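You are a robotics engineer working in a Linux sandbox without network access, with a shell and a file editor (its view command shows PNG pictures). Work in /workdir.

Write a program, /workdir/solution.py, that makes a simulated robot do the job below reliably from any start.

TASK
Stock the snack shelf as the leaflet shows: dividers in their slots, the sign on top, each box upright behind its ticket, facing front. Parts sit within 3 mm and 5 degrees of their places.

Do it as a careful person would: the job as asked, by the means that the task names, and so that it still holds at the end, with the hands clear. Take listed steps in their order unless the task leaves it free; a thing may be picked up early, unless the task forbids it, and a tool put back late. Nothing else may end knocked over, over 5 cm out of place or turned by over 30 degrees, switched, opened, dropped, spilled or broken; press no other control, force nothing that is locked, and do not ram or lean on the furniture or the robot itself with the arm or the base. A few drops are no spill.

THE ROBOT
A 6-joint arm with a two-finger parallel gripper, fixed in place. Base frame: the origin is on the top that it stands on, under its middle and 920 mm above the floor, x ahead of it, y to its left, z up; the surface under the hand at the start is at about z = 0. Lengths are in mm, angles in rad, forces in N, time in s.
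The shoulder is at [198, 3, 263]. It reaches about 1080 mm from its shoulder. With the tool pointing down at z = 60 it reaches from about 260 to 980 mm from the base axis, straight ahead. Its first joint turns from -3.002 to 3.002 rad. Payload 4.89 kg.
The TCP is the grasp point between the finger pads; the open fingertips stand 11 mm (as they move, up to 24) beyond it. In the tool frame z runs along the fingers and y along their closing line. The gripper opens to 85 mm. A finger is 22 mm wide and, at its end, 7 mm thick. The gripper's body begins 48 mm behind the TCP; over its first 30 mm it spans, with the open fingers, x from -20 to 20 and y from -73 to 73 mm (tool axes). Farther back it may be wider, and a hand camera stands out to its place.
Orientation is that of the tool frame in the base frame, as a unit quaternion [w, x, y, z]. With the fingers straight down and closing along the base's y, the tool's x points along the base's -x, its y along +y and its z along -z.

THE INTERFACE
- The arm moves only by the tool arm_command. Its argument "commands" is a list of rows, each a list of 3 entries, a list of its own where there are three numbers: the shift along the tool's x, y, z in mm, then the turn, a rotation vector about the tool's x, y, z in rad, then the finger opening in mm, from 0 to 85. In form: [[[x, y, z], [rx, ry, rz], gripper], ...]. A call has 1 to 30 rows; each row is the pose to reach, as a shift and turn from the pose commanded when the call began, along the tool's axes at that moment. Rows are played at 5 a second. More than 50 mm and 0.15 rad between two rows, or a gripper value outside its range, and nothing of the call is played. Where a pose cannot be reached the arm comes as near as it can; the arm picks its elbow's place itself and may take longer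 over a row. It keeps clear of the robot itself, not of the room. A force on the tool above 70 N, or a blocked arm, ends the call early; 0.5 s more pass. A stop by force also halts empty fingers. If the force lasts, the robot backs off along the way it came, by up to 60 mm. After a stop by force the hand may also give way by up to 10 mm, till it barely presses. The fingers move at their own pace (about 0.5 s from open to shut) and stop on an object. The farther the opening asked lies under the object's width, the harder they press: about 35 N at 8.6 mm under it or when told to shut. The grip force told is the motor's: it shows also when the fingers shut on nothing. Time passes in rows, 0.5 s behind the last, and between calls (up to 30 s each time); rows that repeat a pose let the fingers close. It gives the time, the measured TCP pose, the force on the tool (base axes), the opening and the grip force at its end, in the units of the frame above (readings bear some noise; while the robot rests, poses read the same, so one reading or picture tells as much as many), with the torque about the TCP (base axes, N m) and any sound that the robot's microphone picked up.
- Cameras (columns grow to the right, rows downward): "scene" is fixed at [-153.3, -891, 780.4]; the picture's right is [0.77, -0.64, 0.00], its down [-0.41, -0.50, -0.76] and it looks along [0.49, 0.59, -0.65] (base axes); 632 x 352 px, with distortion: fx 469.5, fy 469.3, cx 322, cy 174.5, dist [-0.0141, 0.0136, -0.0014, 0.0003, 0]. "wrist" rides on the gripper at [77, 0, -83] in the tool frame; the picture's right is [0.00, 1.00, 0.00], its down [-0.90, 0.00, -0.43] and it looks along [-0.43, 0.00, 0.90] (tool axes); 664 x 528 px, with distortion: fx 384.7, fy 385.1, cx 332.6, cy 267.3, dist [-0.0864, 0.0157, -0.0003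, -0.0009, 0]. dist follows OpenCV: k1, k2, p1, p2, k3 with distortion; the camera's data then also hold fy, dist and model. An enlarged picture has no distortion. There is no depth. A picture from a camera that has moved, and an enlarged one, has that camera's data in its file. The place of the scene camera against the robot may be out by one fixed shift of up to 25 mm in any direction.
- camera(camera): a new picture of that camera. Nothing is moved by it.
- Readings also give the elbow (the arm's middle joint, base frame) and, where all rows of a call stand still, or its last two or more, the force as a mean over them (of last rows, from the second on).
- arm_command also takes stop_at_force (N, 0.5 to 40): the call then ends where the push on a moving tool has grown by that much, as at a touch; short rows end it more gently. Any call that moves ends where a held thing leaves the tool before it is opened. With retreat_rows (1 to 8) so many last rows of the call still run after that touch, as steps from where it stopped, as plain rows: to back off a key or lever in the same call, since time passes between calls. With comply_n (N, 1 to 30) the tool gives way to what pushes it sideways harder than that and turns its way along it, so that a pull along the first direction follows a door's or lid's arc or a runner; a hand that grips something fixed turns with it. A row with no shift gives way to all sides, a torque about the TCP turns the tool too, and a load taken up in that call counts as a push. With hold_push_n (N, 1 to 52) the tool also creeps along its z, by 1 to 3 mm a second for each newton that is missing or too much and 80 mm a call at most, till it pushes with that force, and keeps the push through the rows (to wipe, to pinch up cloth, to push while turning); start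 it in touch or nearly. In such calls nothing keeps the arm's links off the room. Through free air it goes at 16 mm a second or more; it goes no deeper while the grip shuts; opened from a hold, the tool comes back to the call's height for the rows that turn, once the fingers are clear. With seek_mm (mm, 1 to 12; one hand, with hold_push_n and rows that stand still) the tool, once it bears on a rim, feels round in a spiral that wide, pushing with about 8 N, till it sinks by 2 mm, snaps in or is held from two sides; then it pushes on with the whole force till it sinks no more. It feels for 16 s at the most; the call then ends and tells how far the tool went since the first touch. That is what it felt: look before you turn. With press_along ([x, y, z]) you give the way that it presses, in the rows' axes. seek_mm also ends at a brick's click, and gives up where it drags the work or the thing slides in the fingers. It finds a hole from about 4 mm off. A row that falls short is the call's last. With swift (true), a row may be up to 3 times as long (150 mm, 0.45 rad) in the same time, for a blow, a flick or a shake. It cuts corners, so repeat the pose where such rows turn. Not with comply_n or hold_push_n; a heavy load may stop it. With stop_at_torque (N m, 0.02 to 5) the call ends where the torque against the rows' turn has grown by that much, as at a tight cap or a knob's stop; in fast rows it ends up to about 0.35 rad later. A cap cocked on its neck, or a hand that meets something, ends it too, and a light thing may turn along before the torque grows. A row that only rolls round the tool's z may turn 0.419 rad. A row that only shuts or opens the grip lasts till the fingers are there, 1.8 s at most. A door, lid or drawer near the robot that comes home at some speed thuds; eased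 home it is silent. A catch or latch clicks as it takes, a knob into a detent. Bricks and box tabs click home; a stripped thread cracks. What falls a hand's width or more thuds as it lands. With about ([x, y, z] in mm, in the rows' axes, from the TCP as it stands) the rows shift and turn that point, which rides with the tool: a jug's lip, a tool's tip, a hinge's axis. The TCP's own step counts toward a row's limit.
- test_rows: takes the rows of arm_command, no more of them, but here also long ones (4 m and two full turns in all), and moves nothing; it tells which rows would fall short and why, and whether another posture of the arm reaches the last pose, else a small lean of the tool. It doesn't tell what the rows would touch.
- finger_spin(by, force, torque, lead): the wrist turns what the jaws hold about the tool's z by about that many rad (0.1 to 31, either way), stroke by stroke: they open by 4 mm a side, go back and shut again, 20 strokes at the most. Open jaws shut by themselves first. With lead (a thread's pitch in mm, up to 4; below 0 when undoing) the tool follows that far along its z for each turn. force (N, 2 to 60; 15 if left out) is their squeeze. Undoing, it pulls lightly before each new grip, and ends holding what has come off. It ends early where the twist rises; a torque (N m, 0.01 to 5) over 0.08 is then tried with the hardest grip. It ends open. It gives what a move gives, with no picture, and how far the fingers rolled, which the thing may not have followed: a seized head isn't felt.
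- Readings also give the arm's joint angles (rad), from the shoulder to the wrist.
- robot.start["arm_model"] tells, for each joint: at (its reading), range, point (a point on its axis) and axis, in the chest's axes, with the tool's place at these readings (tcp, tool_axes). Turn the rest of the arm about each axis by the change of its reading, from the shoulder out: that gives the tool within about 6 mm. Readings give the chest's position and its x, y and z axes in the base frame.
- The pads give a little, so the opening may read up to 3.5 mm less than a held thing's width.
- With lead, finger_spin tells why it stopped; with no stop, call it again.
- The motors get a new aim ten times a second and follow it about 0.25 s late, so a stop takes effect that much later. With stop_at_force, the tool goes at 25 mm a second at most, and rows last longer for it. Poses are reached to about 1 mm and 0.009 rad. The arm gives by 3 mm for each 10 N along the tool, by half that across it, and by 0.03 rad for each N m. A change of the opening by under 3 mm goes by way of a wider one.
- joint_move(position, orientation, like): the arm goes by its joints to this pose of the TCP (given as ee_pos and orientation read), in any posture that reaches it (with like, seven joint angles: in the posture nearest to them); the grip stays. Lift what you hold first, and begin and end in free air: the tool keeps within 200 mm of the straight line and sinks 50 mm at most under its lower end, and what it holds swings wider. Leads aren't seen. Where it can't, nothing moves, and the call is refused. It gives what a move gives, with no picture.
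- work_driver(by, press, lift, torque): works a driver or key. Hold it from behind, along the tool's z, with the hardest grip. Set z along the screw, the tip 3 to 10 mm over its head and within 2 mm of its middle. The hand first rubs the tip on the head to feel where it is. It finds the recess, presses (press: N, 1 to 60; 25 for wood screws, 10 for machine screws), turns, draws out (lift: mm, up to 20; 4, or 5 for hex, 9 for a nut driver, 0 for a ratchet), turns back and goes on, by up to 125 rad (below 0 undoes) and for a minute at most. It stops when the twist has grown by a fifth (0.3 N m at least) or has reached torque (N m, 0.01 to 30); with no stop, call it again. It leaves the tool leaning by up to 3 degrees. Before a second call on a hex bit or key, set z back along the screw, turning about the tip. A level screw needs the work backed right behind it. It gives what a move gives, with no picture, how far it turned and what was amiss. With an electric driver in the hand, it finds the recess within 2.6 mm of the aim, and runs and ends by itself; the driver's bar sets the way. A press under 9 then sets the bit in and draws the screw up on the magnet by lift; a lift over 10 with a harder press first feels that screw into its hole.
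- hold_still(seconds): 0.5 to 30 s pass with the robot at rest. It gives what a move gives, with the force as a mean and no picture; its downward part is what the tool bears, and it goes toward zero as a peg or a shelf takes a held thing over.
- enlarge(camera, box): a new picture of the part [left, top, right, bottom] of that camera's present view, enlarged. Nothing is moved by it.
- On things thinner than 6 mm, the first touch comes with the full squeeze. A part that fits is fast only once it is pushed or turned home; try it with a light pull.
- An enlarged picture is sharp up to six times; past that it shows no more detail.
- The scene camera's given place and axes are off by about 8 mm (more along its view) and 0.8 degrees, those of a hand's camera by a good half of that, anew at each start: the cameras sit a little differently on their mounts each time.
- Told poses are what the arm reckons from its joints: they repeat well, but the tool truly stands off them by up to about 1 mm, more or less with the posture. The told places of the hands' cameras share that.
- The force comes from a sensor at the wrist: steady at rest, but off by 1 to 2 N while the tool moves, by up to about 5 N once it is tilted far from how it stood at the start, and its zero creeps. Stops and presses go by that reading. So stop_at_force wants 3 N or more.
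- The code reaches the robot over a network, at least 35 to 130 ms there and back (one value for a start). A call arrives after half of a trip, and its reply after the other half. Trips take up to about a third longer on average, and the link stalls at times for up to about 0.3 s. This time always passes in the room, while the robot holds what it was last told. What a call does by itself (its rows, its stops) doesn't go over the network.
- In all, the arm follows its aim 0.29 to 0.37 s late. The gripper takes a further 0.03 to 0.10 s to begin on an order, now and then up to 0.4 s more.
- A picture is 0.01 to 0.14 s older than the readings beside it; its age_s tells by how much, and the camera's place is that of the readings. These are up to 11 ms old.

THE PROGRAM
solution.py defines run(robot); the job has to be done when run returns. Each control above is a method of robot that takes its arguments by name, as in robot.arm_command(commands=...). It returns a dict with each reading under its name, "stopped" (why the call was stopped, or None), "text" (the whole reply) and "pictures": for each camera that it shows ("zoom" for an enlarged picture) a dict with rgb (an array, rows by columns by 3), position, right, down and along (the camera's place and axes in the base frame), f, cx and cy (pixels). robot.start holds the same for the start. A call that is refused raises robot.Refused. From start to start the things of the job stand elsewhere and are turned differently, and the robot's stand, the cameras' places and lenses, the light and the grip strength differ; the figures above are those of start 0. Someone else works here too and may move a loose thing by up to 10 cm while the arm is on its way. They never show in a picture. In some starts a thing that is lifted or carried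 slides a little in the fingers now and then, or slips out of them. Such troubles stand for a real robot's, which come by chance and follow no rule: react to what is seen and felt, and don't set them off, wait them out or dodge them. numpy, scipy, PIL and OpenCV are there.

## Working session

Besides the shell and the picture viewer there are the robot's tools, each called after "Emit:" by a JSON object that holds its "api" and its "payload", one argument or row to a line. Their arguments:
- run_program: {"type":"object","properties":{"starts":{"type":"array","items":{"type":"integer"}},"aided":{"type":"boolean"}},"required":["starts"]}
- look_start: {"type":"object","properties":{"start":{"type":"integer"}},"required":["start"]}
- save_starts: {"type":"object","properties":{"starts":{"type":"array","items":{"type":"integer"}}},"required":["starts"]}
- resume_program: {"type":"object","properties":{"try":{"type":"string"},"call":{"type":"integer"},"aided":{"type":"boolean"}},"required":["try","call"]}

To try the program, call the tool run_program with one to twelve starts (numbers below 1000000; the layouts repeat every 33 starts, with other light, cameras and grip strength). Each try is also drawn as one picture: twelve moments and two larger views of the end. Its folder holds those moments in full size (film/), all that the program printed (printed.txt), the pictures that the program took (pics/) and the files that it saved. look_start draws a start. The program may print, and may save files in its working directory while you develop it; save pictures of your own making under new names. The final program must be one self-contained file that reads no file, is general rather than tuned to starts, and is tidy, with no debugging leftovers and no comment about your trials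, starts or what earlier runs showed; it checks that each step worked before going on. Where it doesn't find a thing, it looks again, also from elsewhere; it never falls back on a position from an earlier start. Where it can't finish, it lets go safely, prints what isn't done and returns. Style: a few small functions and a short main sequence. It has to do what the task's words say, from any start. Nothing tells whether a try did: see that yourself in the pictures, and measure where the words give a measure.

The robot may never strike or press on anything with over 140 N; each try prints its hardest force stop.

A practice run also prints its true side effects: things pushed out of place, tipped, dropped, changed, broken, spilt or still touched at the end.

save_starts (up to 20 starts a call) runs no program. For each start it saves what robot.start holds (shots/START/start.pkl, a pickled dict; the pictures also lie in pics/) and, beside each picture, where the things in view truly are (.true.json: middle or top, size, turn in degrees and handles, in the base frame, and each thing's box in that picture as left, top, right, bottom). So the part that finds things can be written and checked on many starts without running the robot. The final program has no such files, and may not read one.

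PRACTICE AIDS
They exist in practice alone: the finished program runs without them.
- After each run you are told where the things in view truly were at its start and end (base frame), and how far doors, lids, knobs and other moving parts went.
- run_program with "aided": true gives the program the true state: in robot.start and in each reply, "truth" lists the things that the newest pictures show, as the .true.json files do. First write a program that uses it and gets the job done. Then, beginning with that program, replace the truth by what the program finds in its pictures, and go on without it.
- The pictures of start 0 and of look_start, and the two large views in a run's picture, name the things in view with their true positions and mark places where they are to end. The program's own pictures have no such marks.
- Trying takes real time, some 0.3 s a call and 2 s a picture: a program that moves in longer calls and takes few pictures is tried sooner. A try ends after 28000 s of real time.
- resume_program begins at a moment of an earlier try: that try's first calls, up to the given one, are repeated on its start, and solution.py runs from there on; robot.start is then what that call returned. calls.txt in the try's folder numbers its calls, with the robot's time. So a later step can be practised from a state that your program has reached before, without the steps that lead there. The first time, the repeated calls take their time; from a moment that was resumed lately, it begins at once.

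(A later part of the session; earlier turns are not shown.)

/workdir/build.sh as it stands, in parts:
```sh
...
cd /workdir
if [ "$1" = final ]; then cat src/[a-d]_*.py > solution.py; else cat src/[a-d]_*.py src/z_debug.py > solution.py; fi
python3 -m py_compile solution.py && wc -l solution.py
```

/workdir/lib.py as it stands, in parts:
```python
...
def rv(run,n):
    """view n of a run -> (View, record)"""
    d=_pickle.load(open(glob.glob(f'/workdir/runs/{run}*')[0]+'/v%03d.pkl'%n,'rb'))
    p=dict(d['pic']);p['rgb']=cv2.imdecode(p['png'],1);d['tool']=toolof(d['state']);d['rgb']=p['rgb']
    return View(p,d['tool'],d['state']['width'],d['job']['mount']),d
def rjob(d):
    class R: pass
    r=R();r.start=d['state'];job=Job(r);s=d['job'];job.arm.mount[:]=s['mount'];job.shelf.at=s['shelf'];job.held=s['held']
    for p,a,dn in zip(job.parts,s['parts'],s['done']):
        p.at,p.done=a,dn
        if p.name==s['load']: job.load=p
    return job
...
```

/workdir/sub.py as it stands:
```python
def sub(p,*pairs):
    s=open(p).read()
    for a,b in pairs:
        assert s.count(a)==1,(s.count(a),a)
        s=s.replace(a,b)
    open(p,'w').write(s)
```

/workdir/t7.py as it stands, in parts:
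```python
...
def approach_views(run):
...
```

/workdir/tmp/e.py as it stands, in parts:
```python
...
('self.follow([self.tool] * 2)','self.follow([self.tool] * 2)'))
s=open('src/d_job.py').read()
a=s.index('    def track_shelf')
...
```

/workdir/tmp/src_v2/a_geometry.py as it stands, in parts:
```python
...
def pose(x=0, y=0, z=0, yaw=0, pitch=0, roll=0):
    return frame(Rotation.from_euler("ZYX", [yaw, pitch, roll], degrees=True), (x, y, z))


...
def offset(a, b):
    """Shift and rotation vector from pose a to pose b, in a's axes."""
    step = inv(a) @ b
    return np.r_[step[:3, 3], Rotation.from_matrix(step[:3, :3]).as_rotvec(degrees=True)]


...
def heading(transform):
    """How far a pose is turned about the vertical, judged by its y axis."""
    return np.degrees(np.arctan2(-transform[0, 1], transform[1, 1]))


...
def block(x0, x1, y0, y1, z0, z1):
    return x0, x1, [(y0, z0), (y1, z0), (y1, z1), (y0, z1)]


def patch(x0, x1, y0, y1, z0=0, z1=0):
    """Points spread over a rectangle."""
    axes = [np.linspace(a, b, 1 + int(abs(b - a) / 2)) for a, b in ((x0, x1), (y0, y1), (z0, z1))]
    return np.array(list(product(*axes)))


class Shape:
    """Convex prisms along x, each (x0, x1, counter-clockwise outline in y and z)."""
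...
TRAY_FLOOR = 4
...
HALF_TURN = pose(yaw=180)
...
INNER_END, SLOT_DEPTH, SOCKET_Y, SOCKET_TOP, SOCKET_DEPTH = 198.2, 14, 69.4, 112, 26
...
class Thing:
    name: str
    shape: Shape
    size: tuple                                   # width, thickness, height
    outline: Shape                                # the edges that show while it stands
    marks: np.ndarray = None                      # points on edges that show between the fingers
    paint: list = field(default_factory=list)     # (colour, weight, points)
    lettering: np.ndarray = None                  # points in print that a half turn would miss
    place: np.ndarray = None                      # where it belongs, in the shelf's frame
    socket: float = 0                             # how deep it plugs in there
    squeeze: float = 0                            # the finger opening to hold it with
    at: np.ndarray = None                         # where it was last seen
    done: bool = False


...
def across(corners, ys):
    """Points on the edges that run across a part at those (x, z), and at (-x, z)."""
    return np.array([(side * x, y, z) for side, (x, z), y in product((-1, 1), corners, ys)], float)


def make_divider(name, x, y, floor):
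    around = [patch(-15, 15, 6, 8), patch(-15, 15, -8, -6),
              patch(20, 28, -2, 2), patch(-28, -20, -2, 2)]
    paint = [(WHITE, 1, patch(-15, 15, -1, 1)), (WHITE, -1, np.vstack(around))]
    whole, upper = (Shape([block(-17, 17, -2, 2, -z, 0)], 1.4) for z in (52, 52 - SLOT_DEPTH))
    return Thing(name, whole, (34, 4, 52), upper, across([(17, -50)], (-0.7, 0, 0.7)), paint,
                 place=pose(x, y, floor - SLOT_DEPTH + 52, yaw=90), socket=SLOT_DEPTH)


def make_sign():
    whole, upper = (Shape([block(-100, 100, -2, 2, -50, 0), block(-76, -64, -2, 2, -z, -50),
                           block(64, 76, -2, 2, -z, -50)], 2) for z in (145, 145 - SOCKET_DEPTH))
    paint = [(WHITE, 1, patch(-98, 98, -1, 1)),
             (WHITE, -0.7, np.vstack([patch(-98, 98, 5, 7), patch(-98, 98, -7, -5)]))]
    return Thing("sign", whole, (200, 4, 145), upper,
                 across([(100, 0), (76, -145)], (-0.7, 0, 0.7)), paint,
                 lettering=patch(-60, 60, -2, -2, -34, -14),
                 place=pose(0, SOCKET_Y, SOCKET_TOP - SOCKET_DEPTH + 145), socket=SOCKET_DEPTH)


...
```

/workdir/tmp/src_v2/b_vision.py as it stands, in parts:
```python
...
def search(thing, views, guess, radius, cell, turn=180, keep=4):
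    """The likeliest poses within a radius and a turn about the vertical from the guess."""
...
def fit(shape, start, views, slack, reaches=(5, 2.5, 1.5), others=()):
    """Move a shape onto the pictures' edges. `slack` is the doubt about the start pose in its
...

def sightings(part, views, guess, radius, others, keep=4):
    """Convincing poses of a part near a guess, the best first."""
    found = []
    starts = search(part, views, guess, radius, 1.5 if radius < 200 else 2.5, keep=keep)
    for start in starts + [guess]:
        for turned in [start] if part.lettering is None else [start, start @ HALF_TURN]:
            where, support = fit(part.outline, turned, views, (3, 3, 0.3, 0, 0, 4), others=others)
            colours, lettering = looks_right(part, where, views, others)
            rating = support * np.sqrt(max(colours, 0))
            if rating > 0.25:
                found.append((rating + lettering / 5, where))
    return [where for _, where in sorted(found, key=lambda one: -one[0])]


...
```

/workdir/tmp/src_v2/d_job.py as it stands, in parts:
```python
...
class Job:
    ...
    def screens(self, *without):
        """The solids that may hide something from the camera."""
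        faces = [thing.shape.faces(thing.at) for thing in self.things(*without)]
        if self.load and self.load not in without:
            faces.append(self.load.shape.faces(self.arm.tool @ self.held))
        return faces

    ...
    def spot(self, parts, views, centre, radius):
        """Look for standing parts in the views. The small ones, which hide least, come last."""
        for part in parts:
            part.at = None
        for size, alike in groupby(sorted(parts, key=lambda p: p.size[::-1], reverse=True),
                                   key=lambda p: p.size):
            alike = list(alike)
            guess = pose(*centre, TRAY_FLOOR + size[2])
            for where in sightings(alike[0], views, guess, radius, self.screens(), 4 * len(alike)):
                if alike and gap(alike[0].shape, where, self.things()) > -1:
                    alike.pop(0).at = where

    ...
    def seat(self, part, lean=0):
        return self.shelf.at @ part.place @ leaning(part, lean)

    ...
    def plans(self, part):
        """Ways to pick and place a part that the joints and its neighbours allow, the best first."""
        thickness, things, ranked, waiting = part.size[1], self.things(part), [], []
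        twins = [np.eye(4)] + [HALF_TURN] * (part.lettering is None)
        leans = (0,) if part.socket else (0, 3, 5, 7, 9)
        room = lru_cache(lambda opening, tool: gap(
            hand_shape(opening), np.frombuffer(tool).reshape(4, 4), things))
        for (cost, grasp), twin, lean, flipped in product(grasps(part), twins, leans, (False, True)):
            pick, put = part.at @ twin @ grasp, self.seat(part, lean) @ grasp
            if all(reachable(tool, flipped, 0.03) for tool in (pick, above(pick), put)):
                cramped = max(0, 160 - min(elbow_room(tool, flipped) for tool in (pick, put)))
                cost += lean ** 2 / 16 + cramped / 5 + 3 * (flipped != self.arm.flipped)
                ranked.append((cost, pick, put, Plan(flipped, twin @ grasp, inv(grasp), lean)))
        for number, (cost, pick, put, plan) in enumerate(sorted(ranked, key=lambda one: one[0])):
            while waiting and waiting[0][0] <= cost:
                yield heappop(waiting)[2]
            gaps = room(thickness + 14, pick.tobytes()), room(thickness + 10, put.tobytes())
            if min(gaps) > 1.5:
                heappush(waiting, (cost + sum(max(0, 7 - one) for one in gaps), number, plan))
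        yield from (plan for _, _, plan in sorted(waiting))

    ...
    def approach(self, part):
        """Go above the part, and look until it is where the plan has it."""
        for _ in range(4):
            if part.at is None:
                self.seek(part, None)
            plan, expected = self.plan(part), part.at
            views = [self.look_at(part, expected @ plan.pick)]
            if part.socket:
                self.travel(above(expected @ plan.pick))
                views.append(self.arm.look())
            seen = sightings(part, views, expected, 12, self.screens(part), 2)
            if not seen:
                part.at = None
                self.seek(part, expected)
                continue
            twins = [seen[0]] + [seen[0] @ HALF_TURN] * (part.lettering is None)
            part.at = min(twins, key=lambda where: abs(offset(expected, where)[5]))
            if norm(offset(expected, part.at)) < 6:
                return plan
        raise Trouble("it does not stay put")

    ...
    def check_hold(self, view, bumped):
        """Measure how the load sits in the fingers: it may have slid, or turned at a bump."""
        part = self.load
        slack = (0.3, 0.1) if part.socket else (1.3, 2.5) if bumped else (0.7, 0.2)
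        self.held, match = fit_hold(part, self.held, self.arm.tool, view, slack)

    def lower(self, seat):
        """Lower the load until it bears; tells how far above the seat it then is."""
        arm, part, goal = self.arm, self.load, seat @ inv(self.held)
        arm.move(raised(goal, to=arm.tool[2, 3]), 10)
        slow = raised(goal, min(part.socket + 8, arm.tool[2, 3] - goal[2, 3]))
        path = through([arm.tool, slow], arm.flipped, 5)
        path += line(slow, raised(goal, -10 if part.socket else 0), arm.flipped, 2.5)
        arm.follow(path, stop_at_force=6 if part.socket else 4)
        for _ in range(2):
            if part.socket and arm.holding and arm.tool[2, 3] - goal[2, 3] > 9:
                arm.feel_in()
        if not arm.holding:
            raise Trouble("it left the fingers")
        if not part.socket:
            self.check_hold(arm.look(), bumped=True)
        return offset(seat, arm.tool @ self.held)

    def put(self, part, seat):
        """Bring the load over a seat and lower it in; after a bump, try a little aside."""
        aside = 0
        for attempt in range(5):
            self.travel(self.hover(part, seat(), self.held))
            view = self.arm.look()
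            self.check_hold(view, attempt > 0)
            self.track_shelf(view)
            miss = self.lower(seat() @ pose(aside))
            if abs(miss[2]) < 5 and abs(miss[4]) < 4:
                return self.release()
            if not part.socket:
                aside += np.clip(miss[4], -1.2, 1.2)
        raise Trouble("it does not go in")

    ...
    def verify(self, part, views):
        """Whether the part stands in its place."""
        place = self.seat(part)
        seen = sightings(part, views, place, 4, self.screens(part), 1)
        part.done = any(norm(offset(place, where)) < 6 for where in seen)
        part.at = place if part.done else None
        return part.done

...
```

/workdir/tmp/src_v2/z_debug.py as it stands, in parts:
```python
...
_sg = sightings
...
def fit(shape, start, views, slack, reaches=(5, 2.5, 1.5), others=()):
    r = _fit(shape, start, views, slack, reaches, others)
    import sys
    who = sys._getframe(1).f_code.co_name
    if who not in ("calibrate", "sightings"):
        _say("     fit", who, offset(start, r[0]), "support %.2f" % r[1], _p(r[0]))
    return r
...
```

View /workdir/tmp/a.png

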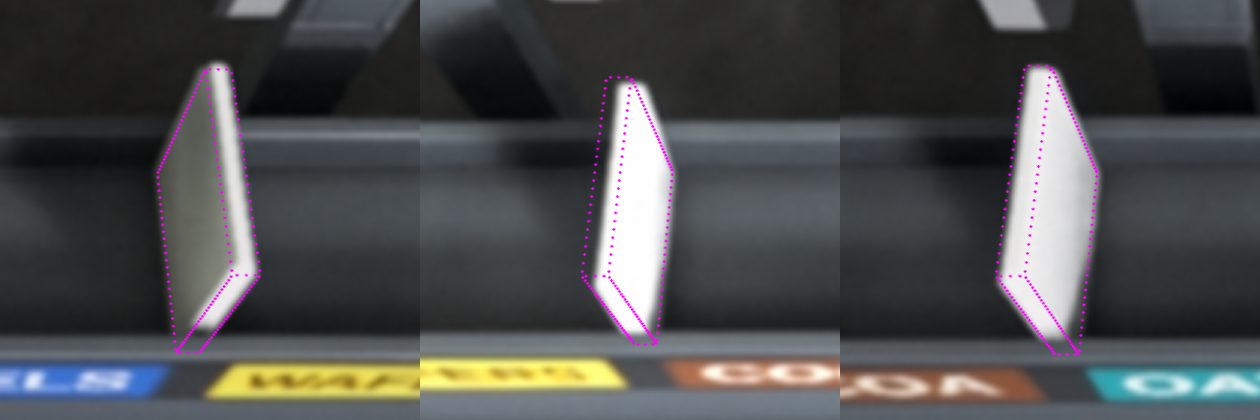

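```bash
cd /workdir; python3 - <<'E'
from sub import sub
sub('src/a_geometry.py',
('''    whole, upper = (Shape([block(-17, 17, -2, 2, -z, 0)], 1.4) for z in (52, 52 - SLOT_DEPTH))
    return Thing(name, whole, (34, 4, 52), upper, across([(17, -50)], (-0.7, 0, 0.7)), paint,
                 place=pose(x, y, floor - SLOT_DEPTH + 52, yaw=90), socket=SLOT_DEPTH)''',
'''    whole, upper = (Shape([block(-half, half, -2, 2, -z, 0)], 1.4)
                    for half, z in ((17, 52), (16.5, 52 - SLOT_DEPTH)))
    return Thing(name, whole, (34, 4, 52), upper, across([(17, -51)], (-0.7, 0, 0.7)), paint,
                 place=pose(x, y, floor - SLOT_DEPTH + 52, yaw=90), socket=SLOT_DEPTH,
                 reversible=True)'''),
('''                 lettering=patch(-60, 60, -2, -2, -34, -14),
''',''),
('''    squeeze: float = 0 ''','''    reversible: bool = False                      # whether it may go in either way round
    squeeze: float = 0 '''))
sub('src/b_vision.py',
('''def sightings(part, views, guess, radius, others, keep=4):
    """Convincing poses of a part near a guess, the best first."""
    found = []
    starts = search(part, views, guess, radius, 1.5 if radius < 200 else 2.5, keep=keep)
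    for start in starts + [guess]:
        for turned in [start] if part.lettering is None else [start, start @ HALF_TURN]:
            where, support = fit(part.outline, turned, views, (3, 3, 0.3, 0, 0, 4), others=others)
''','''def sightings(part, views, guess, radius, others, keep=4, lean=0):
    """Convincing poses of a part near a guess, the best first."""
    found, plain = [], part.lettering is None
    cell = 1.5 if radius < 200 else 2.5
    for start in search(part, views, guess, radius, cell, 90 if plain else 180, keep) + [guess]:
        for turned in [start] if plain else [start, start @ HALF_TURN]:
            where, support = fit(part.outline, turned, views, (3, 3, 0.3, lean, 0, 4), others=others)
'''))
sub('src/d_job.py',
("guess = pose(*centre, TRAY_FLOOR + size[2])","guess = pose(*centre, TRAY_FLOOR + size[2], heading(FACING_ROBOT))".replace("heading(FACING_ROBOT)","yaw=-90")),
("[HALF_TURN] * (part.lettering is None)\n        leans","[HALF_TURN] * part.reversible\n        leans"),
('''            twins = [seen[0]] + [seen[0] @ HALF_TURN] * (part.lettering is None)
            part.at = min(twins, key=lambda where: abs(offset(expected, where)[5]))
''','''            part.at = fit(part.outline, seen[0], views[-1:], (2, 0.5, 0.1, 0, 0, 0.5), (2, 1.5),
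                          self.screens(part))[0]
'''),
("slack = (0.3, 0.1) if part.socket","slack = (1, 0.1) if part.socket"),
("arm.tool[2, 3] - goal[2, 3] > 9:","arm.tool[2, 3] - goal[2, 3] > 7:"),
("if abs(miss[2]) < 5 and abs(miss[4]) < 4:","if -10 < miss[2] < (7 if part.socket else 5) and abs(miss[4]) < 4:"),
("seen = sightings(part, views, place, 4, self.screens(part), 1)","seen = sightings(part, views, place, 4, self.screens(part), 1, lean=2)"),
("part.done = any(norm(offset(place, where)) < 6 for where in seen)","part.done = any(norm(offset(place, where)) < 7 for where in seen)"),
)
sub('src/z_debug.py',
("def sightings(part, views, guess, radius, others, keep=4):\n    r = _sg(part, views, guess, radius, others, keep)","def sightings(part, views, guess, radius, others, keep=4, **k):\n    r = _sg(part, views, guess, radius, others, keep, **k)"),
('if who not in ("calibrate", "sightings"):','if who not in ("calibrate", "sightings", "approach"):'))
E
cat > t14.py <<'E'
from lib import *
from t7 import approach_views
import sys
for run in sys.argv[1:]:
    o=[]
    for name,n,kind in approach_views(run):
        if kind!='verify': continue
        v,d=rv(run,n);j=rjob(d);i=[p.name for p in j.parts].index(name)
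        for k,p in enumerate(j.parts[i:i+2]):
            place=j.seat(p);s=sightings(p,[v],place,4,j.screens(p),1,lean=2)
            if k==0: o.append('%.1f'%norm(offset(place,s[0])) if s else 'MISS')
            elif s: o.append('FALSE')
    print(run,*o)
E
python3 t14.py 017_start3 017_start6; ./build.sh
```

```text
017_start3 1.7 4.4 2.2 2.2 2.0 1.9 3.3 2.3 3.6 2.8 2.5 1.8 1.0 1.8 3.4 1.8 1.9 1.7 3.0
017_start6 1.8 2.0 1.5 2.2 2.2 1.4 1.7 3.3 3.6 0.8 2.3 2.2 0.8 2.3 3.1 2.6 1.6 2.2 FALSE 4.2
1062 solution.py
```

Emit:
{"api": "run_program", "payload": {
  "starts": [0,25,1,7,8,10,12,13],
  "aided": true
}}

```text
start 0: the program ran to its end; ended at 754 s after 446 calls; force stops 0; side effects: none; picture: runs/018_start0/film.png
truly, at the start (base frame, mm): stepped snack shelf middle [328.0, -171.0, 56.0], turned 86.0 degrees; gummy box middle [300.0, 230.0, 34.0], turned -20.0 degrees; shelf divider middle [296.0, 189.0, 30.0], turned -96.0 degrees; mint box middle [362.0, 131.0, 39.0], turned -95.0 degrees; shelf divider middle [293.0, 159.0, 30.0], turned -96.0 degrees; toffee box middle [434.0, 124.0, 37.0], turned -94.0 degrees; shelf divider middle [288.0, -512.0, 30.0], turned -91.0 degrees; fig roll box middle [361.0, -463.0, 41.0], turned -94.0 degrees; shelf divider middle [289.0, -482.0, 30.0], turned -91.0 degrees; almond box middle [359.0, -577.0, 38.0], turned -90.0 degrees; pretzel box middle [445.0, 238.0, 54.0], turned -97.0 degrees; shelf divider middle [290.0, 130.0, 30.0], turned -96.0 degrees; wafer box middle [373.0, 245.0, 52.0], turned -99.0 degrees; shelf divider middle [287.0, 100.0, 30.0], turned -96.0 degrees; cocoa box middle [431.0, -578.0, 56.0], turned -89.0 degrees; shelf divider middle [290.0, -452.0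, 30.0], turned -91.0 degrees
truly, at the end (base frame, mm): stepped snack shelf middle [328.0, -171.0, 56.0], turned 86.0 degrees; gummy box middle [371.0, -344.0, 52.0], turned 86.0 degrees; shelf divider middle [317.0, -56.0, 90.0], turned 86.0 degrees; mint box middle [374.0, -270.0, 57.0], turned 86.0 degrees; shelf divider middle [391.0, -55.0, 34.0], turned -94.0 degrees; toffee box middle [382.0, -190.0, 55.0], turned 86.0 degrees; fig roll box middle [387.0, -104.0, 59.0], turned 86.0 degrees; shelf divider middle [312.0, -119.0, 90.0], turned -94.0 degrees; almond box middle [393.0, -16.0, 56.0], turned 86.0 degrees; pretzel box middle [298.0, -320.0, 128.0], turned 86.0 degrees; wafer box middle [303.0, -236.0, 126.0], turned 86.0 degrees; cocoa box middle [307.0, -158.0, 130.0], turned 86.0 degrees; shelf divider middle [306.0, -199.0, 90.0], turned -94.0 degrees; oat box middle [314.0, -87.0, 124.0], turned 86.0 degrees; shelf divider middle [290.0, -422.0, 30.0], turned -91.0 degrees; cheese bite box middle [319.0, -12.0, 128.0], turned 86.0 degrees
back divider 1: there is no way to take it
back divider 1: there is no way to take it
Not done: ['back divider 1']

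start 25: the program ran to its end; ended at 768 s after 613 calls; force stops 0; side effects: none; picture: runs/018_start25/film.png
truly, at the start (base frame, mm): stepped snack shelf middle [322.0, -167.0, 56.0], turned -89.0 degrees; gummy box middle [299.0, 257.0, 34.0], turned -148.0 degrees; shelf divider middle [302.0, 206.0, 30.0], turned -96.0 degrees; mint box middle [368.0, 147.0, 39.0], turned -95.0 degrees; shelf divider middle [299.0, 176.0, 30.0], turned -96.0 degrees; toffee box middle [440.0, 140.0, 37.0], turned -94.0 degrees; shelf divider middle [282.0, -542.0, 30.0], turned -92.0 degrees; fig roll box middle [356.0, -494.0, 41.0], turned -95.0 degrees; shelf divider middle [283.0, -512.0, 30.0], turned -92.0 degrees; almond box middle [351.0, -608.0, 38.0], turned -91.0 degrees; pretzel box middle [466.0, 234.0, 54.0], turned -104.0 degrees; shelf divider middle [296.0, 146.0, 30.0], turned -96.0 degrees; wafer box middle [380.0, 261.0, 52.0], turned -99.0 degrees; shelf divider middle [292.0, 116.0, 30.0], turned -96.0 degrees; cocoa box middle [423.0, -611.0, 56.0], turned -90.0 degrees; shelf divider middle [284.0, -482.0, 30.0], turned -92.0 degrees
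truly, at the end (base frame, mm): stepped snack shelf middle [322.0, -167.0, 56.0], turned -89.0 degrees; gummy box middle [264.0, 2.0, 52.0], turned -89.0 degrees; shelf divider middle [268.0, -307.0, 24.0], turned -91.0 degrees; toffee box middle [267.0, -155.0, 55.0], turned -89.0 degrees; shelf divider middle [267.0, -192.0, 34.0], turned -90.0 degrees; fig roll box middle [267.0, -241.0, 61.0], turned -90.0 degrees; shelf divider middle [266.0, -30.0, 34.0], turned 91.0 degrees; almond box middle [267.0, -327.0, 60.0], turned -89.0 degrees; cocoa box middle [342.0, -177.0, 130.0], turned -89.0 degrees; shelf divider middle [342.0, -219.0, 90.0], turned 90.0 degrees; oat box middle [341.0, -252.0, 124.0], turned -89.0 degrees; cheese bite box middle [343.0, -325.0, 128.0], turned -90.0 degrees; header sign middle [392.0, -167.0, 159.0], turned -89.0 degrees; can of tuna middle [167.0, -345.0, 19.0], turned -90.0 degrees; sponge middle [170.0, -495.0, 16.0]; snack bar middle [150.0, -150.0, 11.0], turned -85.0 degrees
back divider 3: it is not in its place
front divider 2: it is not in its place
front divider 4: it left the fingers
front divider 4: no way there
mints: there is no way to take it
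mints: there is no way to take it
Not done: ['back divider 3', 'front divider 2', 'front divider 4', 'mints']

start 1: the program ran to its end; ended at 810 s after 551 calls; force stops 0; side effects: none; picture: runs/018_start1/film.png
truly, at the start (base frame, mm): stepped snack shelf middle [277.0, 185.0, 56.0], turned -49.0 degrees; gummy box middle [-52.0, 458.0, 34.0], turned -40.0 degrees; shelf divider middle [3.0, 409.0, 30.0], turned -42.0 degrees; mint box middle [89.0, 428.0, 39.0], turned -41.0 degrees; shelf divider middle [25.0, 389.0, 30.0], turned -42.0 degrees; toffee box middle [129.0, 480.0, 37.0], turned -123.0 degrees; shelf divider middle [502.0, -96.0, 30.0], turned -43.0 degrees; fig roll box middle [513.0, -8.0, 41.0], turned -46.0 degrees; shelf divider middle [480.0, -76.0, 30.0], turned -43.0 degrees; almond box middle [597.0, -85.0, 38.0], turned -42.0 degrees; pretzel box middle [69.0, 557.0, 54.0], turned 150.0 degrees; shelf divider middle [48.0, 368.0, 30.0], turned -42.0 degrees; wafer box middle [-2.0, 493.0, 52.0], turned -71.0 degrees; shelf divider middle [70.0, 348.0, 30.0], turned -42.0 degrees; cocoa box middle [646.0, -32.0, 56.0], turned -41.0 degrees; shelf divider middle [458.0, -55.0, 30.0], turned -43.0 degrees
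truly, at the end (base frame, mm): stepped snack shelf middle [277.0, 185.0, 56.0], turned -49.0 degrees; gummy box middle [126.0, 278.0, 52.0], turned -49.0 degrees; shelf divider middle [146.0, 254.0, 34.0], turned -50.0 degrees; toffee box middle [227.0, 160.0, 55.0], turned -49.0 degrees; fig roll box middle [488.0, -29.0, 30.0], turned -46.0 degrees; almond box middle [340.0, 28.0, 56.0], turned -49.0 degrees; pretzel box middle [194.0, 314.0, 128.0], turned -49.0 degrees; shelf divider middle [313.0, 58.0, 34.0], turned 131.0 degrees; wafer box middle [250.0, 250.0, 126.0], turned -50.0 degrees; shelf divider middle [251.0, 132.0, 34.0], turned 131.0 degrees; shelf divider middle [367.0, 112.0, 90.0], turned 130.0 degrees; oat box middle [348.0, 136.0, 124.0], turned -50.0 degrees; shelf divider middle [326.0, 159.0, 90.0], turned 131.0 degrees; cheese bite box middle [555.0, 36.0, 34.0], turned 152.0 degrees; header sign middle [331.0, 231.0, 159.0], turned -49.0 degrees; can of tuna middle [291.0, -55.0, 19.0], turned -45.0 degrees
back divider 2: it is not in its place
back divider 3: it is not in its place
cheese bites: no way there
cheese bites: stopped in row 4: the force on the tool changed by as much as was asked; the commanded pose now lies on the row's line, as far along as the tool got
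mints: stopped in row 6: the force on the tool changed by as much as was asked; the commanded pose now lies on the row's line, as far along as the tool got
mints: stopped in row 7: the force on the tool changed by as much as was asked; the commanded pose now lies on the row's line, as far along as the tool got
fig rolls: stopped in row 3: the force on the tool changed by as much as was asked; the commanded pose now lies on the row's line, as far along as the tool got
fig rolls: not found
Not done: ['back divider 2', 'back divider 3', 'cheese bites', 'mints', 'fig rolls']

start 7: the program ran to its end; ended at 733 s after 481 calls; force stops 0; side effects: none; picture: runs/018_start7/film.png
truly, at the start (base frame, mm): stepped snack shelf middle [380.0, 34.0, 56.0], turned -91.0 degrees; gummy box middle [311.0, 484.0, 34.0], turned -94.0 degrees; shelf divider middle [304.0, 411.0, 30.0], turned -96.0 degrees; mint box middle [371.0, 353.0, 39.0], turned -95.0 degrees; shelf divider middle [301.0, 381.0, 30.0], turned -96.0 degrees; toffee box middle [443.0, 346.0, 37.0], turned -94.0 degrees; shelf divider middle [287.0, -347.0, 30.0], turned -86.0 degrees; fig roll box middle [355.0, -291.0, 41.0], turned -89.0 degrees; shelf divider middle [285.0, -317.0, 30.0], turned -86.0 degrees; almond box middle [363.0, -404.0, 38.0], turned -85.0 degrees; pretzel box middle [454.0, 460.0, 54.0], turned -97.0 degrees; shelf divider middle [298.0, 351.0, 30.0], turned -96.0 degrees; wafer box middle [382.0, 467.0, 52.0], turned -99.0 degrees; shelf divider middle [295.0, 321.0, 30.0], turned -96.0 degrees; cocoa box middle [435.0, -399.0, 56.0], turned -84.0 degrees; shelf divider middle [283.0, -287.0, 30.0], turned -86.0 degrees
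truly, at the end (base frame, mm): stepped snack shelf middle [380.0, 34.0, 56.0], turned -91.0 degrees; gummy box middle [327.0, 204.0, 52.0], turned -91.0 degrees; shelf divider middle [323.0, -84.0, 34.0], turned -91.0 degrees; mint box middle [327.0, 131.0, 57.0], turned -92.0 degrees; shelf divider middle [327.0, 87.0, 34.0], turned -91.0 degrees; toffee box middle [327.0, 49.0, 55.0], turned -91.0 degrees; shelf divider middle [402.0, 138.0, 90.0], turned -91.0 degrees; fig roll box middle [355.0, -292.0, 41.0], turned -89.0 degrees; almond box middle [364.0, -405.0, 38.0], turned -85.0 degrees; pretzel box middle [403.0, 186.0, 128.0], turned -91.0 degrees; shelf divider middle [399.0, -17.0, 90.0], turned -91.0 degrees; wafer box middle [401.0, 100.0, 126.0], turned -91.0 degrees; shelf divider middle [401.0, 63.0, 90.0], turned -91.0 degrees; cocoa box middle [400.0, 22.0, 130.0], turned -92.0 degrees; shelf divider middle [325.0, 12.0, 34.0], turned 89.0 degrees; oat box middle [295.0, -448.0, 54.0], turned -85.0 degrees
back divider 1: it is not in its place
oats: it does not go in
oats: it does not go in
fig rolls: no way there
fig rolls: no way there
almonds: no way there
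almonds: no way there
Not done: ['back divider 1', 'oats', 'fig rolls', 'almonds']

start 8: the program ran to its end; ended at 137 s after 78 calls; force stops 0; side effects: divider is still touched; picture: runs/018_start8/film.png
truly, at the start (base frame, mm): stepped snack shelf middle [372.0, 35.0, 56.0], turned -96.0 degrees; gummy box middle [286.0, 460.0, 34.0], turned -84.0 degrees; shelf divider middle [291.0, 386.0, 30.0], turned -86.0 degrees; mint box middle [367.0, 341.0, 39.0], turned -85.0 degrees; shelf divider middle [293.0, 356.0, 30.0], turned -86.0 degrees; toffee box middle [439.0, 346.0, 37.0], turned -84.0 degrees; shelf divider middle [288.0, -334.0, 30.0], turned -92.0 degrees; fig roll box middle [362.0, -286.0, 41.0], turned -95.0 degrees; shelf divider middle [290.0, -304.0, 30.0], turned -92.0 degrees; almond box middle [358.0, -400.0, 38.0], turned -91.0 degrees; pretzel box middle [430.0, 459.0, 54.0], turned -87.0 degrees; shelf divider middle [296.0, 326.0, 30.0], turned -86.0 degrees; wafer box middle [359.0, 454.0, 52.0], turned -89.0 degrees; shelf divider middle [298.0, 296.0, 30.0], turned -86.0 degrees; cocoa box middle [430.0, -402.0, 56.0], turned -90.0 degrees; shelf divider middle [291.0, -274.0, 30.0], turned -92.0 degrees
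truly, at the end (base frame, mm): stepped snack shelf middle [372.0, 35.0, 56.0], turned -96.0 degrees; gummy box middle [286.0, 460.0, 34.0], turned -84.0 degrees; shelf divider middle [291.0, 386.0, 30.0], turned -86.0 degrees; mint box middle [367.0, 340.0, 39.0], turned -85.0 degrees; shelf divider middle [293.0, 356.0, 30.0], turned -86.0 degrees; toffee box middle [439.0, 346.0, 37.0], turned -84.0 degrees; shelf divider middle [394.0, 62.0, 141.0], turned 84.0 degrees; fig roll box middle [362.0, -286.0, 41.0], turned -95.0 degrees; shelf divider middle [290.0, -304.0, 30.0], turned -92.0 degrees; almond box middle [358.0, -400.0, 38.0], turned -91.0 degrees; pretzel box middle [430.0, 459.0, 54.0], turned -87.0 degrees; shelf divider middle [403.0, 136.0, 90.0], turned 84.0 degrees; wafer box middle [359.0, 454.0, 52.0], turned -89.0 degrees; shelf divider middle [298.0, 296.0, 30.0], turned -86.0 degrees; cocoa box middle [430.0, -402.0, 56.0], turned -90.0 degrees; shelf divider middle [291.0, -274.0, 30.0], turned -92.0 degrees
on.py", line 1038, in fit_hold
    r = _fh(part, held, tool, view, slack)
  File "solution.py", line 449, in fit_hold
    match = sample(edges, pixels.reshape(len(shifts), -1, 2)).mean(1)
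            ~~~~~~^^^^^^^^^^^^^^^^^^^^^^^^^^^^^^^^^^^^^^^^^^^
  File "solution.py", line 237, in sample
    return cv2.remap(image, pixels.astype(np.float32), None, cv2.INTER_LINEAR,
           ~~~~~~~~~^^^^^^^^^^^^^^^^^^^^^^^^^^^^^^^^^^^^^^^^^^^^^^^^^^^^^^^^^^
                     borderMode=cv2.BORDER_REPLICATE)
                     ^^^^^^^^^^^^^^^^^^^^^^^^^^^^^^^^
cv2.error: OpenCV(4.12.0) /io/opencv/modules/imgproc/src/imgwarp.cpp:1703: error: (-215:Assertion failed) !_map1.empty() in function 'remap'

start 10: the program ran to its end; ended at 467 s after 227 calls; force stops 0; side effects: divider is still touched; picture: runs/018_start10/film.png
truly, at the start (base frame, mm): stepped snack shelf middle [379.0, 22.0, 56.0], turned -92.0 degrees; gummy box middle [264.0, 479.0, 34.0], turned -87.0 degrees; shelf divider middle [265.0, 405.0, 30.0], turned -89.0 degrees; mint box middle [337.0, 355.0, 39.0], turned -88.0 degrees; shelf divider middle [265.0, 375.0, 30.0], turned -89.0 degrees; toffee box middle [409.0, 355.0, 37.0], turned -87.0 degrees; shelf divider middle [287.0, -326.0, 30.0], turned -91.0 degrees; fig roll box middle [359.0, -276.0, 41.0], turned -94.0 degrees; shelf divider middle [287.0, -296.0, 30.0], turned -91.0 degrees; almond box middle [358.0, -390.0, 38.0], turned -90.0 degrees; pretzel box middle [408.0, 469.0, 54.0], turned -90.0 degrees; shelf divider middle [265.0, 345.0, 30.0], turned -89.0 degrees; wafer box middle [336.0, 469.0, 52.0], turned -92.0 degrees; shelf divider middle [266.0, 315.0, 30.0], turned -89.0 degrees; cocoa box middle [430.0, -391.0, 56.0], turned -89.0 degrees; shelf divider middle [287.0, -266.0, 30.0], turned -91.0 degrees
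truly, at the end (base frame, mm): stepped snack shelf middle [378.0, 22.0, 56.0], turned -92.0 degrees; gummy box middle [264.0, 480.0, 34.0], turned -88.0 degrees; shelf divider middle [261.0, 407.0, 41.0], turned -90.0 degrees; mint box middle [337.0, 355.0, 39.0], turned -89.0 degrees; shelf divider middle [400.0, 51.0, 90.0], turned 88.0 degrees; toffee box middle [409.0, 356.0, 37.0], turned -88.0 degrees; shelf divider middle [327.0, 161.0, 34.0], turned -92.0 degrees; fig roll box middle [359.0, -276.0, 41.0], turned -94.0 degrees; shelf divider middle [395.0, -93.0, 90.0], turned 88.0 degrees; almond box middle [358.0, -390.0, 38.0], turned -90.0 degrees; pretzel box middle [408.0, 470.0, 54.0], turned -91.0 degrees; shelf divider middle [402.0, 125.0, 90.0], turned 88.0 degrees; wafer box middle [336.0, 469.0, 52.0], turned -93.0 degrees; shelf divider middle [326.0, 74.0, 34.0], turned 88.0 degrees; cocoa box middle [430.0, -391.0, 56.0], turned -89.0 degrees; shelf divider middle [398.0, -30.0, 90.0], turned 88.0 degrees
front divider 3: it does not go in
t
    raise Trouble("it does not go in")
<run_path>.Trouble: it does not go in

During handling of the above exception, another exception occurred:

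Traceback (most recent call last):
  File "solution.py", line 1059, in run
    try: _run(_Robot(robot))
         ~~~~^^^^^^^^^^^^^^^
  File "solution.py", line 960, in run
    job.recover()
    ~~~~~~~~~~~^^
  File "solution.py", line 917, in recover
    self.travel(self.hover(part, was, self.held))
    ~~~~~~~~~~~^^^^^^^^^^^^^^^^^^^^^^^^^^^^^^^^^^
  File "solution.py", line 701, in travel
    return arm.play(path)
           ~~~~~~~~^^^^^^
  File "solution.py", line 593, in play
    raise Trouble(stopped)
<run_path>.Trouble: the arm fell short

start 12: the program ran to its end; ended at 754 s after 543 calls; force stops 0; side effects: none; picture: runs/018_start12/film.png
truly, at the start (base frame, mm): stepped snack shelf middle [340.0, 30.0, 56.0], turned -90.0 degrees; gummy box middle [275.0, 466.0, 34.0], turned -9.0 degrees; shelf divider middle [251.0, 407.0, 30.0], turned -99.0 degrees; mint box middle [313.0, 345.0, 39.0], turned -98.0 degrees; shelf divider middle [246.0, 377.0, 30.0], turned -99.0 degrees; toffee box middle [384.0, 333.0, 37.0], turned -97.0 degrees; shelf divider middle [291.0, -307.0, 30.0], turned -89.0 degrees; fig roll box middle [363.0, -255.0, 41.0], turned -92.0 degrees; shelf divider middle [291.0, -277.0, 30.0], turned -89.0 degrees; almond box middle [364.0, -369.0, 38.0], turned -88.0 degrees; pretzel box middle [403.0, 446.0, 54.0], turned -100.0 degrees; shelf divider middle [241.0, 348.0, 30.0], turned -99.0 degrees; wafer box middle [332.0, 457.0, 52.0], turned -102.0 degrees; shelf divider middle [236.0, 318.0, 30.0], turned -99.0 degrees; cocoa box middle [436.0, -368.0, 56.0], turned -87.0 degrees; shelf divider middle [291.0, -247.0, 30.0], turned -89.0 degrees
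truly, at the end (base frame, mm): stepped snack shelf middle [340.0, 30.0, 56.0], turned -90.0 degrees; gummy box middle [286.0, 200.0, 52.0], turned -90.0 degrees; shelf divider middle [286.0, 169.0, 34.0], turned -90.0 degrees; mint box middle [313.0, 345.0, 39.0], turned -98.0 degrees; shelf divider middle [359.0, -85.0, 90.0], turned -90.0 degrees; toffee box middle [385.0, 333.0, 37.0], turned -97.0 degrees; shelf divider middle [283.0, -90.0, 34.0], turned 90.0 degrees; fig roll box middle [363.0, -256.0, 41.0], turned -92.0 degrees; shelf divider middle [284.0, 6.0, 34.0], turned 90.0 degrees; almond box middle [364.0, -370.0, 38.0], turned -88.0 degrees; pretzel box middle [403.0, 447.0, 54.0], turned -100.0 degrees; shelf divider middle [360.0, 59.0, 90.0], turned -90.0 degrees; wafer box middle [360.0, 96.0, 126.0], turned -90.0 degrees; shelf divider middle [285.0, 81.0, 34.0], turned -90.0 degrees; cocoa box middle [358.0, 19.0, 130.0], turned -91.0 degrees; shelf divider middle [359.0, -22.0, 90.0], turned 90.0 degrees
sign: stopped in row 7: the held thing left the tool; the commanded pose is now the measured one
sign: not found
pretzels: not found
pretzels: not found
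mints: the arm fell short
During handling of the above exception, another exception occurred:

Traceback (most recent call last):
  File "solution.py", line 1059, in run
    try: _run(_Robot(robot))
         ~~~~^^^^^^^^^^^^^^^
  File "solution.py", line 960, in run
    job.recover()
    ~~~~~~~~~~~^^
  File "solution.py", line 925, in recover
    arm.move(raised(arm.tool, to=CRUISE + 28), 15)
    ~~~~~~~~^^^^^^^^^^^^^^^^^^^^^^^^^^^^^^^^^^^^^^
  File "solution.py", line 596, in move
    self.play(line(self.tool, goal, self.flipped, step), **stops)
    ~~~~~~~~~^^^^^^^^^^^^^^^^^^^^^^^^^^^^^^^^^^^^^^^^^^^^^^^^^^^^
  File "solution.py", line 593, in play
    raise Trouble(stopped)
<run_path>.Trouble: the arm fell short

start 13: the program ran to its end; ended at 726 s after 458 calls; force stops 0; side effects: none; picture: runs/018_start13/film.png
truly, at the start (base frame, mm): stepped snack shelf middle [369.0, -22.0, 56.0], turned -94.0 degrees; shelf divider middle [231.0, 327.0, 30.0], turned -79.0 degrees; mint box middle [311.0, 290.0, 39.0], turned -78.0 degrees; shelf divider middle [236.0, 297.0, 30.0], turned -79.0 degrees; toffee box middle [382.0, 304.0, 37.0], turned -77.0 degrees; shelf divider middle [279.0, -362.0, 30.0], turned -89.0 degrees; fig roll box middle [351.0, -310.0, 41.0], turned -92.0 degrees; shelf divider middle [279.0, -332.0, 30.0], turned -89.0 degrees; almond box middle [352.0, -424.0, 38.0], turned -88.0 degrees; pretzel box middle [381.0, 406.0, 54.0], turned -84.0 degrees; shelf divider middle [242.0, 268.0, 30.0], turned -79.0 degrees; wafer box middle [289.0, 402.0, 52.0], turned -82.0 degrees; shelf divider middle [248.0, 238.0, 30.0], turned -79.0 degrees; cocoa box middle [424.0, -423.0, 56.0], turned -87.0 degrees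; shelf divider middle [279.0, -302.0, 30.0], turned -89.0 degrees; oat box middle [278.0, -420.0, 50.0], turned 12.0 degrees
truly, at the end (base frame, mm): stepped snack shelf middle [370.0, -22.0, 56.0], turned -94.0 degrees; gummy box middle [328.0, 150.0, 52.0], turned -94.0 degrees; shelf divider middle [319.0, 34.0, 34.0], turned 86.0 degrees; mint box middle [323.0, 76.0, 57.0], turned -95.0 degrees; toffee box middle [316.0, -5.0, 55.0], turned -94.0 degrees; fig roll box middle [309.0, -91.0, 59.0], turned -94.0 degrees; almond box middle [305.0, -178.0, 56.0], turned -94.0 degrees; shelf divider middle [325.0, 120.0, 34.0], turned 86.0 degrees; shelf divider middle [307.0, -137.0, 34.0], turned -95.0 degrees; shelf divider middle [386.0, -74.0, 90.0], turned 86.0 degrees; oat box middle [384.0, -106.0, 124.0], turned -95.0 degrees; shelf divider middle [382.0, -137.0, 90.0], turned 86.0 degrees; cheese bite box middle [378.0, -180.0, 128.0], turned -94.0 degrees; can of tuna middle [167.0, -195.0, 19.0], turned -90.0 degrees; stock tray middle [346.0, -367.0, 8.0], turned -89.0 degrees; sponge middle [170.0, -345.0, 16.0]
Not done: []
```

```bash
cd /workdir; python3 rep.py 018 | cut -c1-1800
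```

```text
018_start0 | sign v42 hold(-3,-9,0 m0.36) SEEK[-0.2, -2.0, -30.9] miss(-3,0,-6 p-2) | pretze v46 hold(2,1,-0 m0.63) hold(3,-3,-1 m0.54) miss(3,-0,-2 p-1) | wafers v50 hold(-0,-7,0 m0.54) hold(-0,-0,0 m0.34) | cheese v62 hold(-0,-4,0 m0.63) | gummie v66 hold(0,-0,-0 m0.34) | almond v82 sight[  -0.    4. -177.] sight[ -0.   3. 179.] sight[  -1.    3. -179.] hold(-0,-0,-1 m0.27) | ['END real 1351 cpu 78'] 
   unseen ['back divider 1', 'sign', 'oats', 'cheese bites'] off: []
   boxes mean [ 0.    0.01 -0.5 ] sd [0.74 0.99 0.  ]
018_start1 | bd2 v18 !!it is not in its place | bd3 v22 !!it is not in its place | bd4 v26 hold(-2,1,0 m0.74) | fd1 T T | fd2 flip SEEK[-1.4, 0.5, 0.1] miss(-0,2,0 p-0) | fd3 v38 SEEK[-0.6, 0.6, -13.9] | sign flip ver[0.7 2.6 0.2] | pretze T T T T hold(2,-2,-1 m0.58) miss(3,1,-0 p-1) | wafers T T T T T T T T T T T T T T T T T T T flip | oats v62 sight[-1.  1. -4.] hold(1,2,-2 m0.50) miss(1,-0,2 p-2) | cheese v66 sight[-2.  0.  3.] hold(2,2,1 m0.46) hold(2,-2,-3 m0.60) miss(2,2,33 p-3) !!no way there hold(-2,0,1 m0.66) miss(0,-0,7 p-0) | cheese v71 sight[  -7.    6. -179.] !!stopped in row 4: the force on the tool changed by | gummie v73 hold(-0,0,0 m0.31) | mints v77 !!stopped in row 6: the force on the tool changed by | mints v78 !!stopped in row 7: the force on the tool changed by | fig ro flip !!stopped in row 3: the force on the tool changed by | fig ro v84 sight- spot spot spot !!not found | almond v105 sight[-1.  8. -2.] | ['END real 1415 cpu 93'] 
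   unseen ['back divider 3', 'sign', 'oats', 'cheese bites'] off: [('mints', [-213.4, 70.1, -17.7], 8, 0), ('fig rolls', [227.0, 75.9, -28.7], 3, 72)]
   boxes mean [-1.06  0.93  0.26] sd [0.24 0.52 0.  ]
018_start10 | fd2 v34 miss(-0,-0,3 p-0) | fd3 v38 hold(-3,-1,0 m0.84) SEEK[-4.7, 0.7, -26.4] SEEK[-1.2, -2.2, -0.1] miss(-5,-2,15 p0) SEEK[-4.3, 0.6, -25.8] SEEK[1.2, 0.1, -0.8] miss(-2,0,14 p3) SEEK[-3.9, 1.1, -24.4] SEEK[0.7, -1.7, -1.3] miss(-2,-1,14 p1) SEEK[-4.0, -0.1, -24.5] SEEK[0.8, -1.0, -1.3] miss(-3,-1,12 p0) SEEK[-6.5, -2.8, -3.4] SEEK[0.4, -0.3, -13.9] miss(-6,-3,21 p-1) !!it does not go in | ['END real 919 cpu 50'] TRACEBACK
   unseen ['front divider 3', 'front divider 4', 'sign', 'oats', 'cheese bites'] off: [('pretzels', [-297.3, -5.7, -74.2], 1, 0), ('wafers', [-379.6, -77.6, -74.2], -1, 0), ('cocoa', [399.6, 42.4, -74.2], 3, 0), ('gummies', [-285.9, -74.8, -18.2], 4, 0), ('mints', [-237.7, 1.9, -18.2], 3, 0), ('toffee', [-321.4, 73.9, -18.2], 4, 0), ('fig rolls', [226.2, 43.1, -18.2], -2, 0), ('almonds', [251.7, 45.5, -18.2], 2, 0)]
   boxes mean nan sd nan
018_start12 | fd1 v30 ver[-1.1  2.7  0.9] | sign flip LEFT !!stopped in row 7: the held thing left the tool; th | sign v48 sight- spot spot spot !!not found | pretze v70 sight- spot spot spot !!not found | pretze v91 spot spot !!not found | wafers v109 hold(-3,3,2 m0.59) miss(-4,0,4 p2) | oats v117 hold(1,-8,0 m0.58) hold(4,4,-1 m0.58) miss(4,0,4 p-1) | gummie v125 hold(2,1,0 m0.49) hold(-0,-0,1 m0.34) | mints v129 !!the arm fell short | ['END real 1219 cpu 91'] TRACEBACK
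   unseen ['back divider 1', 'sign', 'oats', 'cheese bites'] off: [('pretzels', [-265.5, 38.3, -74.7], -10, 0), ('cocoa', [-1.2, -2.2, -0.7], -1, 0), ('mints', [-221.2, 25.3, -18.7], -8, 0), ('toffee', [-290.4, 97.4, -18.7], -7, 0), ('fig rolls', [213.2, 80.1, -18.7], -2, 0), ('almonds', [238.7, 82.0, -18.7], 2, 0)]
   boxes mean [-1.1  -1.21 -0.75] sd [0.39 0.72 0.  ]
018_start13 | fd2 v34 hold(2,1,-0 m0.79) | fd3 v38 miss(0,-0,5 p-0) | fd4 v42 SEEK[0.1, -0.2, -0.4] miss(-1,-0,5 p-1) | sign v46 SEEK[-2.8, -0.8, -26.0] miss(0,-2,0 p-0) ver[ 1.3 -2.5  0.1] | cocoa v58 hold(-1,0,-1 m0.52) | oats v62 hold(-2,-3,-0 m0.41) hold(-4,-3,-8 m0.65) miss(-5,0,33 p-8) | gummie v72 hold(-0,0,1 m0.29) | toffee flip hold(0,-6,0 m0.63) | fig ro v84 hold(-2,-3,4 m0.42) miss(-3,0,-2 p5) hold(1,3,-5 m0.45) hold(2,2,-1 m0.38) miss(2,-0,2 p-1) | ['END real 1265 cpu 76'] 
   unseen ['back divider 4', 'sign', 'cheese bites'] off: [('fig rolls', [2.1, -0.8, 0.9], 0, 0)]
   boxes mean [0.8  0.36 0.9 ] sd [0.68 0.94 0.02]
018_start25 | bd3 v22 ver- !!it is not in its place | bd4 v26 ver[-0.8  2.3  1.4] | fd1 flip hold(-2,-0,0 m0.83) miss(-0,0,7 p0) | fd2 v34 T hold(-2,-2,-0 m0.81) !!it is not in its place | fd4 T hold(-1,-24,0 m0.76) SEEK[2.4, -3.4, -3.4] LEFT !!it left the fingers | fd4 v45 sight- flip T T T T T T T T !!no way there | sign v48 hold(-1,4,-0 m0.37) SEEK[2.2, 6.0, -7.3] SEEK[1.4, 6.3, -5.6] miss(-14,4,24 p-6) hold(0,-4,-0 m0.58) ver[0.5 2.5 0.2] | pretze v53 hold(2,1,0 m0.61) hold(3,-4,-1 m0.63) miss(4,0,-2 p-1) | oats v65 hold(-2,-3,-0 m0.63) hold(-1,-1,-2 m0.52) miss(-1,0,34 p-2) hold(-0,0,-2 m0.58) miss(0,-0,0 p-2) ver[ 2.2 -1.1 -0.6] | cheese v71 hold(2,1,0 m0.44) | gummie flip T T T T T T T T T T T T T T T T T T T T T T T T T T T T hold(0,-0,-0 m0.27) | mints T T T T T T T T T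 T T T T T T T T T T T T T T T T T T T T T T T T T T T T T T T T T T T T T T T T T T T T T T T T T T T !!there is no way to take it | mints T T T T T T T T T T T T T T T T T T T T T T T T T T T T T T T T T T T T T T T T T T T T T T T T T T T T T T T T T T T T !!there is no way to take it | toffee v79 sight[ 0. -3. -2.] hold(3,3,-2 m0.44) miss(3,1,4 p-2) | fig ro v83 hold(-1,0,-2 m0.38) miss(-1,1,1 p-3) | almond v87 miss(-1,0,5 p0) | ['END real 1393 cpu 99'] 
   unseen ['back divider 1', 'sign', 'oats', 'cheese bites'] off: [('mints', [-219.6, 103.5, -17.7], -6, 0), ('fig rolls', [1.1, 0.3, 2.3], -1, 3), ('almonds', [-1.3, -0.6, 4.3], 0, 0), ('back divider 4', [0.7, 0.8, 0.3], 0, 3), ('front divider 4', [18.8, 0.6, -9.7], -2, 90)]
   boxes mean [-0.19  0.59  1.12] sd [1.2  0.74 1.46]
018_start7 | bd1 v14 !!it is not in its place | bd4 v26 sight[-1. -0.  3.] | sign v46 hold(-2,-3,-0 m0.45) | pretze v50 hold(3,-2,-1 m0.63) miss(3,0,-2 p-1) | cocoa v58 hold(2,-16,0 m0.54) | oats v62 sight[ 1.  2. -3.] hold(-2,-18,-0 m0.34) miss(-1,1,30 p-2) miss(-0,-0,30 p-1) hold(-1,-4,-9 m0.45) miss(-0,0,32 p-1) hold(-0,-3,-1 m0.40) hold(-0,-3,-1 m0.38) miss(-1,-0,29 p-1) miss(-0,-0,27 p-1) !!it does not go in hold(1,1,1 m0.33) hold(1,1,1 m0.34) | oats v75 sight[10.  0. -1.] hold(-2,-3,-0 m0.57) hold(-2,-2,-3 m0.52) miss(-1,-1,26 p-4) hold(-4,-1,-7 m0.60) miss(-4,0,26 p-7) hold(-2,-1,-2 m0.48) miss(-2,1,27 p-2) hold(-2,-2,-1 m0.56) hold(-3,-3,-2 m0.53) miss(-3,0,23 p-2) hold(-4,-3,-4 m0.50) miss(-4,1,20 p-4) !!it does not go in hold(-2,-4,-2 m0.50) | cheese v89 hold(2,0,-0 m0.46) hold(-1,1,2 m0.55) miss(-1,-0,2 p2) | gummie v93 hold(0,-13,-1 m0.29) hold(-0,-0,-1 m0.27) | ['END real 1269 cpu 76'] 
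   unseen ['back divider 4', 'sign', 'oats', 'cheese bites'] off: [('toffee', [0.6, 2.8, 0.2], 0, 0), ('fig rolls', [255.4, 37.6, -17.8], 2, 0), ('almonds', [279.7, 48.9, -17.8], 6, 0)]
   boxes mean [0.43 1.03 0.22] sd [0.61 0.92 0.  ]
018_start8 |  | ['END real 311 cpu 43'] TRACEBACK
   unseen ['back divider 2', 'back divider 3', 'back divider 4', 'front divider 1', 'front divider 2', 'front divider 3', 'front divider 4', 'sign', 'oats', 'cheese bites'] off: [('pretzels', [-276.2, -8.1, -75.0], 9, 0), ('wafers', [-349.0, -78.1, -75.0], 7, 0), ('cocoa', [416.8, 84.6, -75.0], 6, 0), ('gummies', [-244.7, -76.3, -19.0], 12, 0), ('mints', [-208.5, 17.2, -19.0], 11, 0), ('toffee', [-302.9, 88.1, -19.0], 12, 0), ('fig rolls', [248.1, 79.7, -19.0], 1, 0), ('almonds', [273.5, 88.0, -19.0], 5, 0)]
   boxes mean nan sd nan/workdir/rep.py:45: RuntimeWarning: Mean of empty slice.
  E=np.array([e for k,(e,y,t) in last.items() if 'div' not in k and norm(e)<6]);print('   boxes mean',E.mean(0),'sd',E.std(0))
numpy/_core/_methods.py:144: RuntimeWarning: invalid value encountered in scalar divide
  ret = ret.dtype.type(ret / rcount)
numpy/_core/_methods.py:222: RuntimeWarning: Degrees of freedom <= 0 for slice
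  ret = _var(a, axis=axis, dtype=dtype, out=out, ddof=ddof,
numpy/_core/_methods.py:180: RuntimeWarning: invalid value encountered in divide
  arrmean = um.true_divide(arrmean, div, out=arrmean,
numpy/_core/_methods.py:214: RuntimeWarning: invalid value encountered in scalar divide
  ret = ret.dtype.type(ret / rcount)
```

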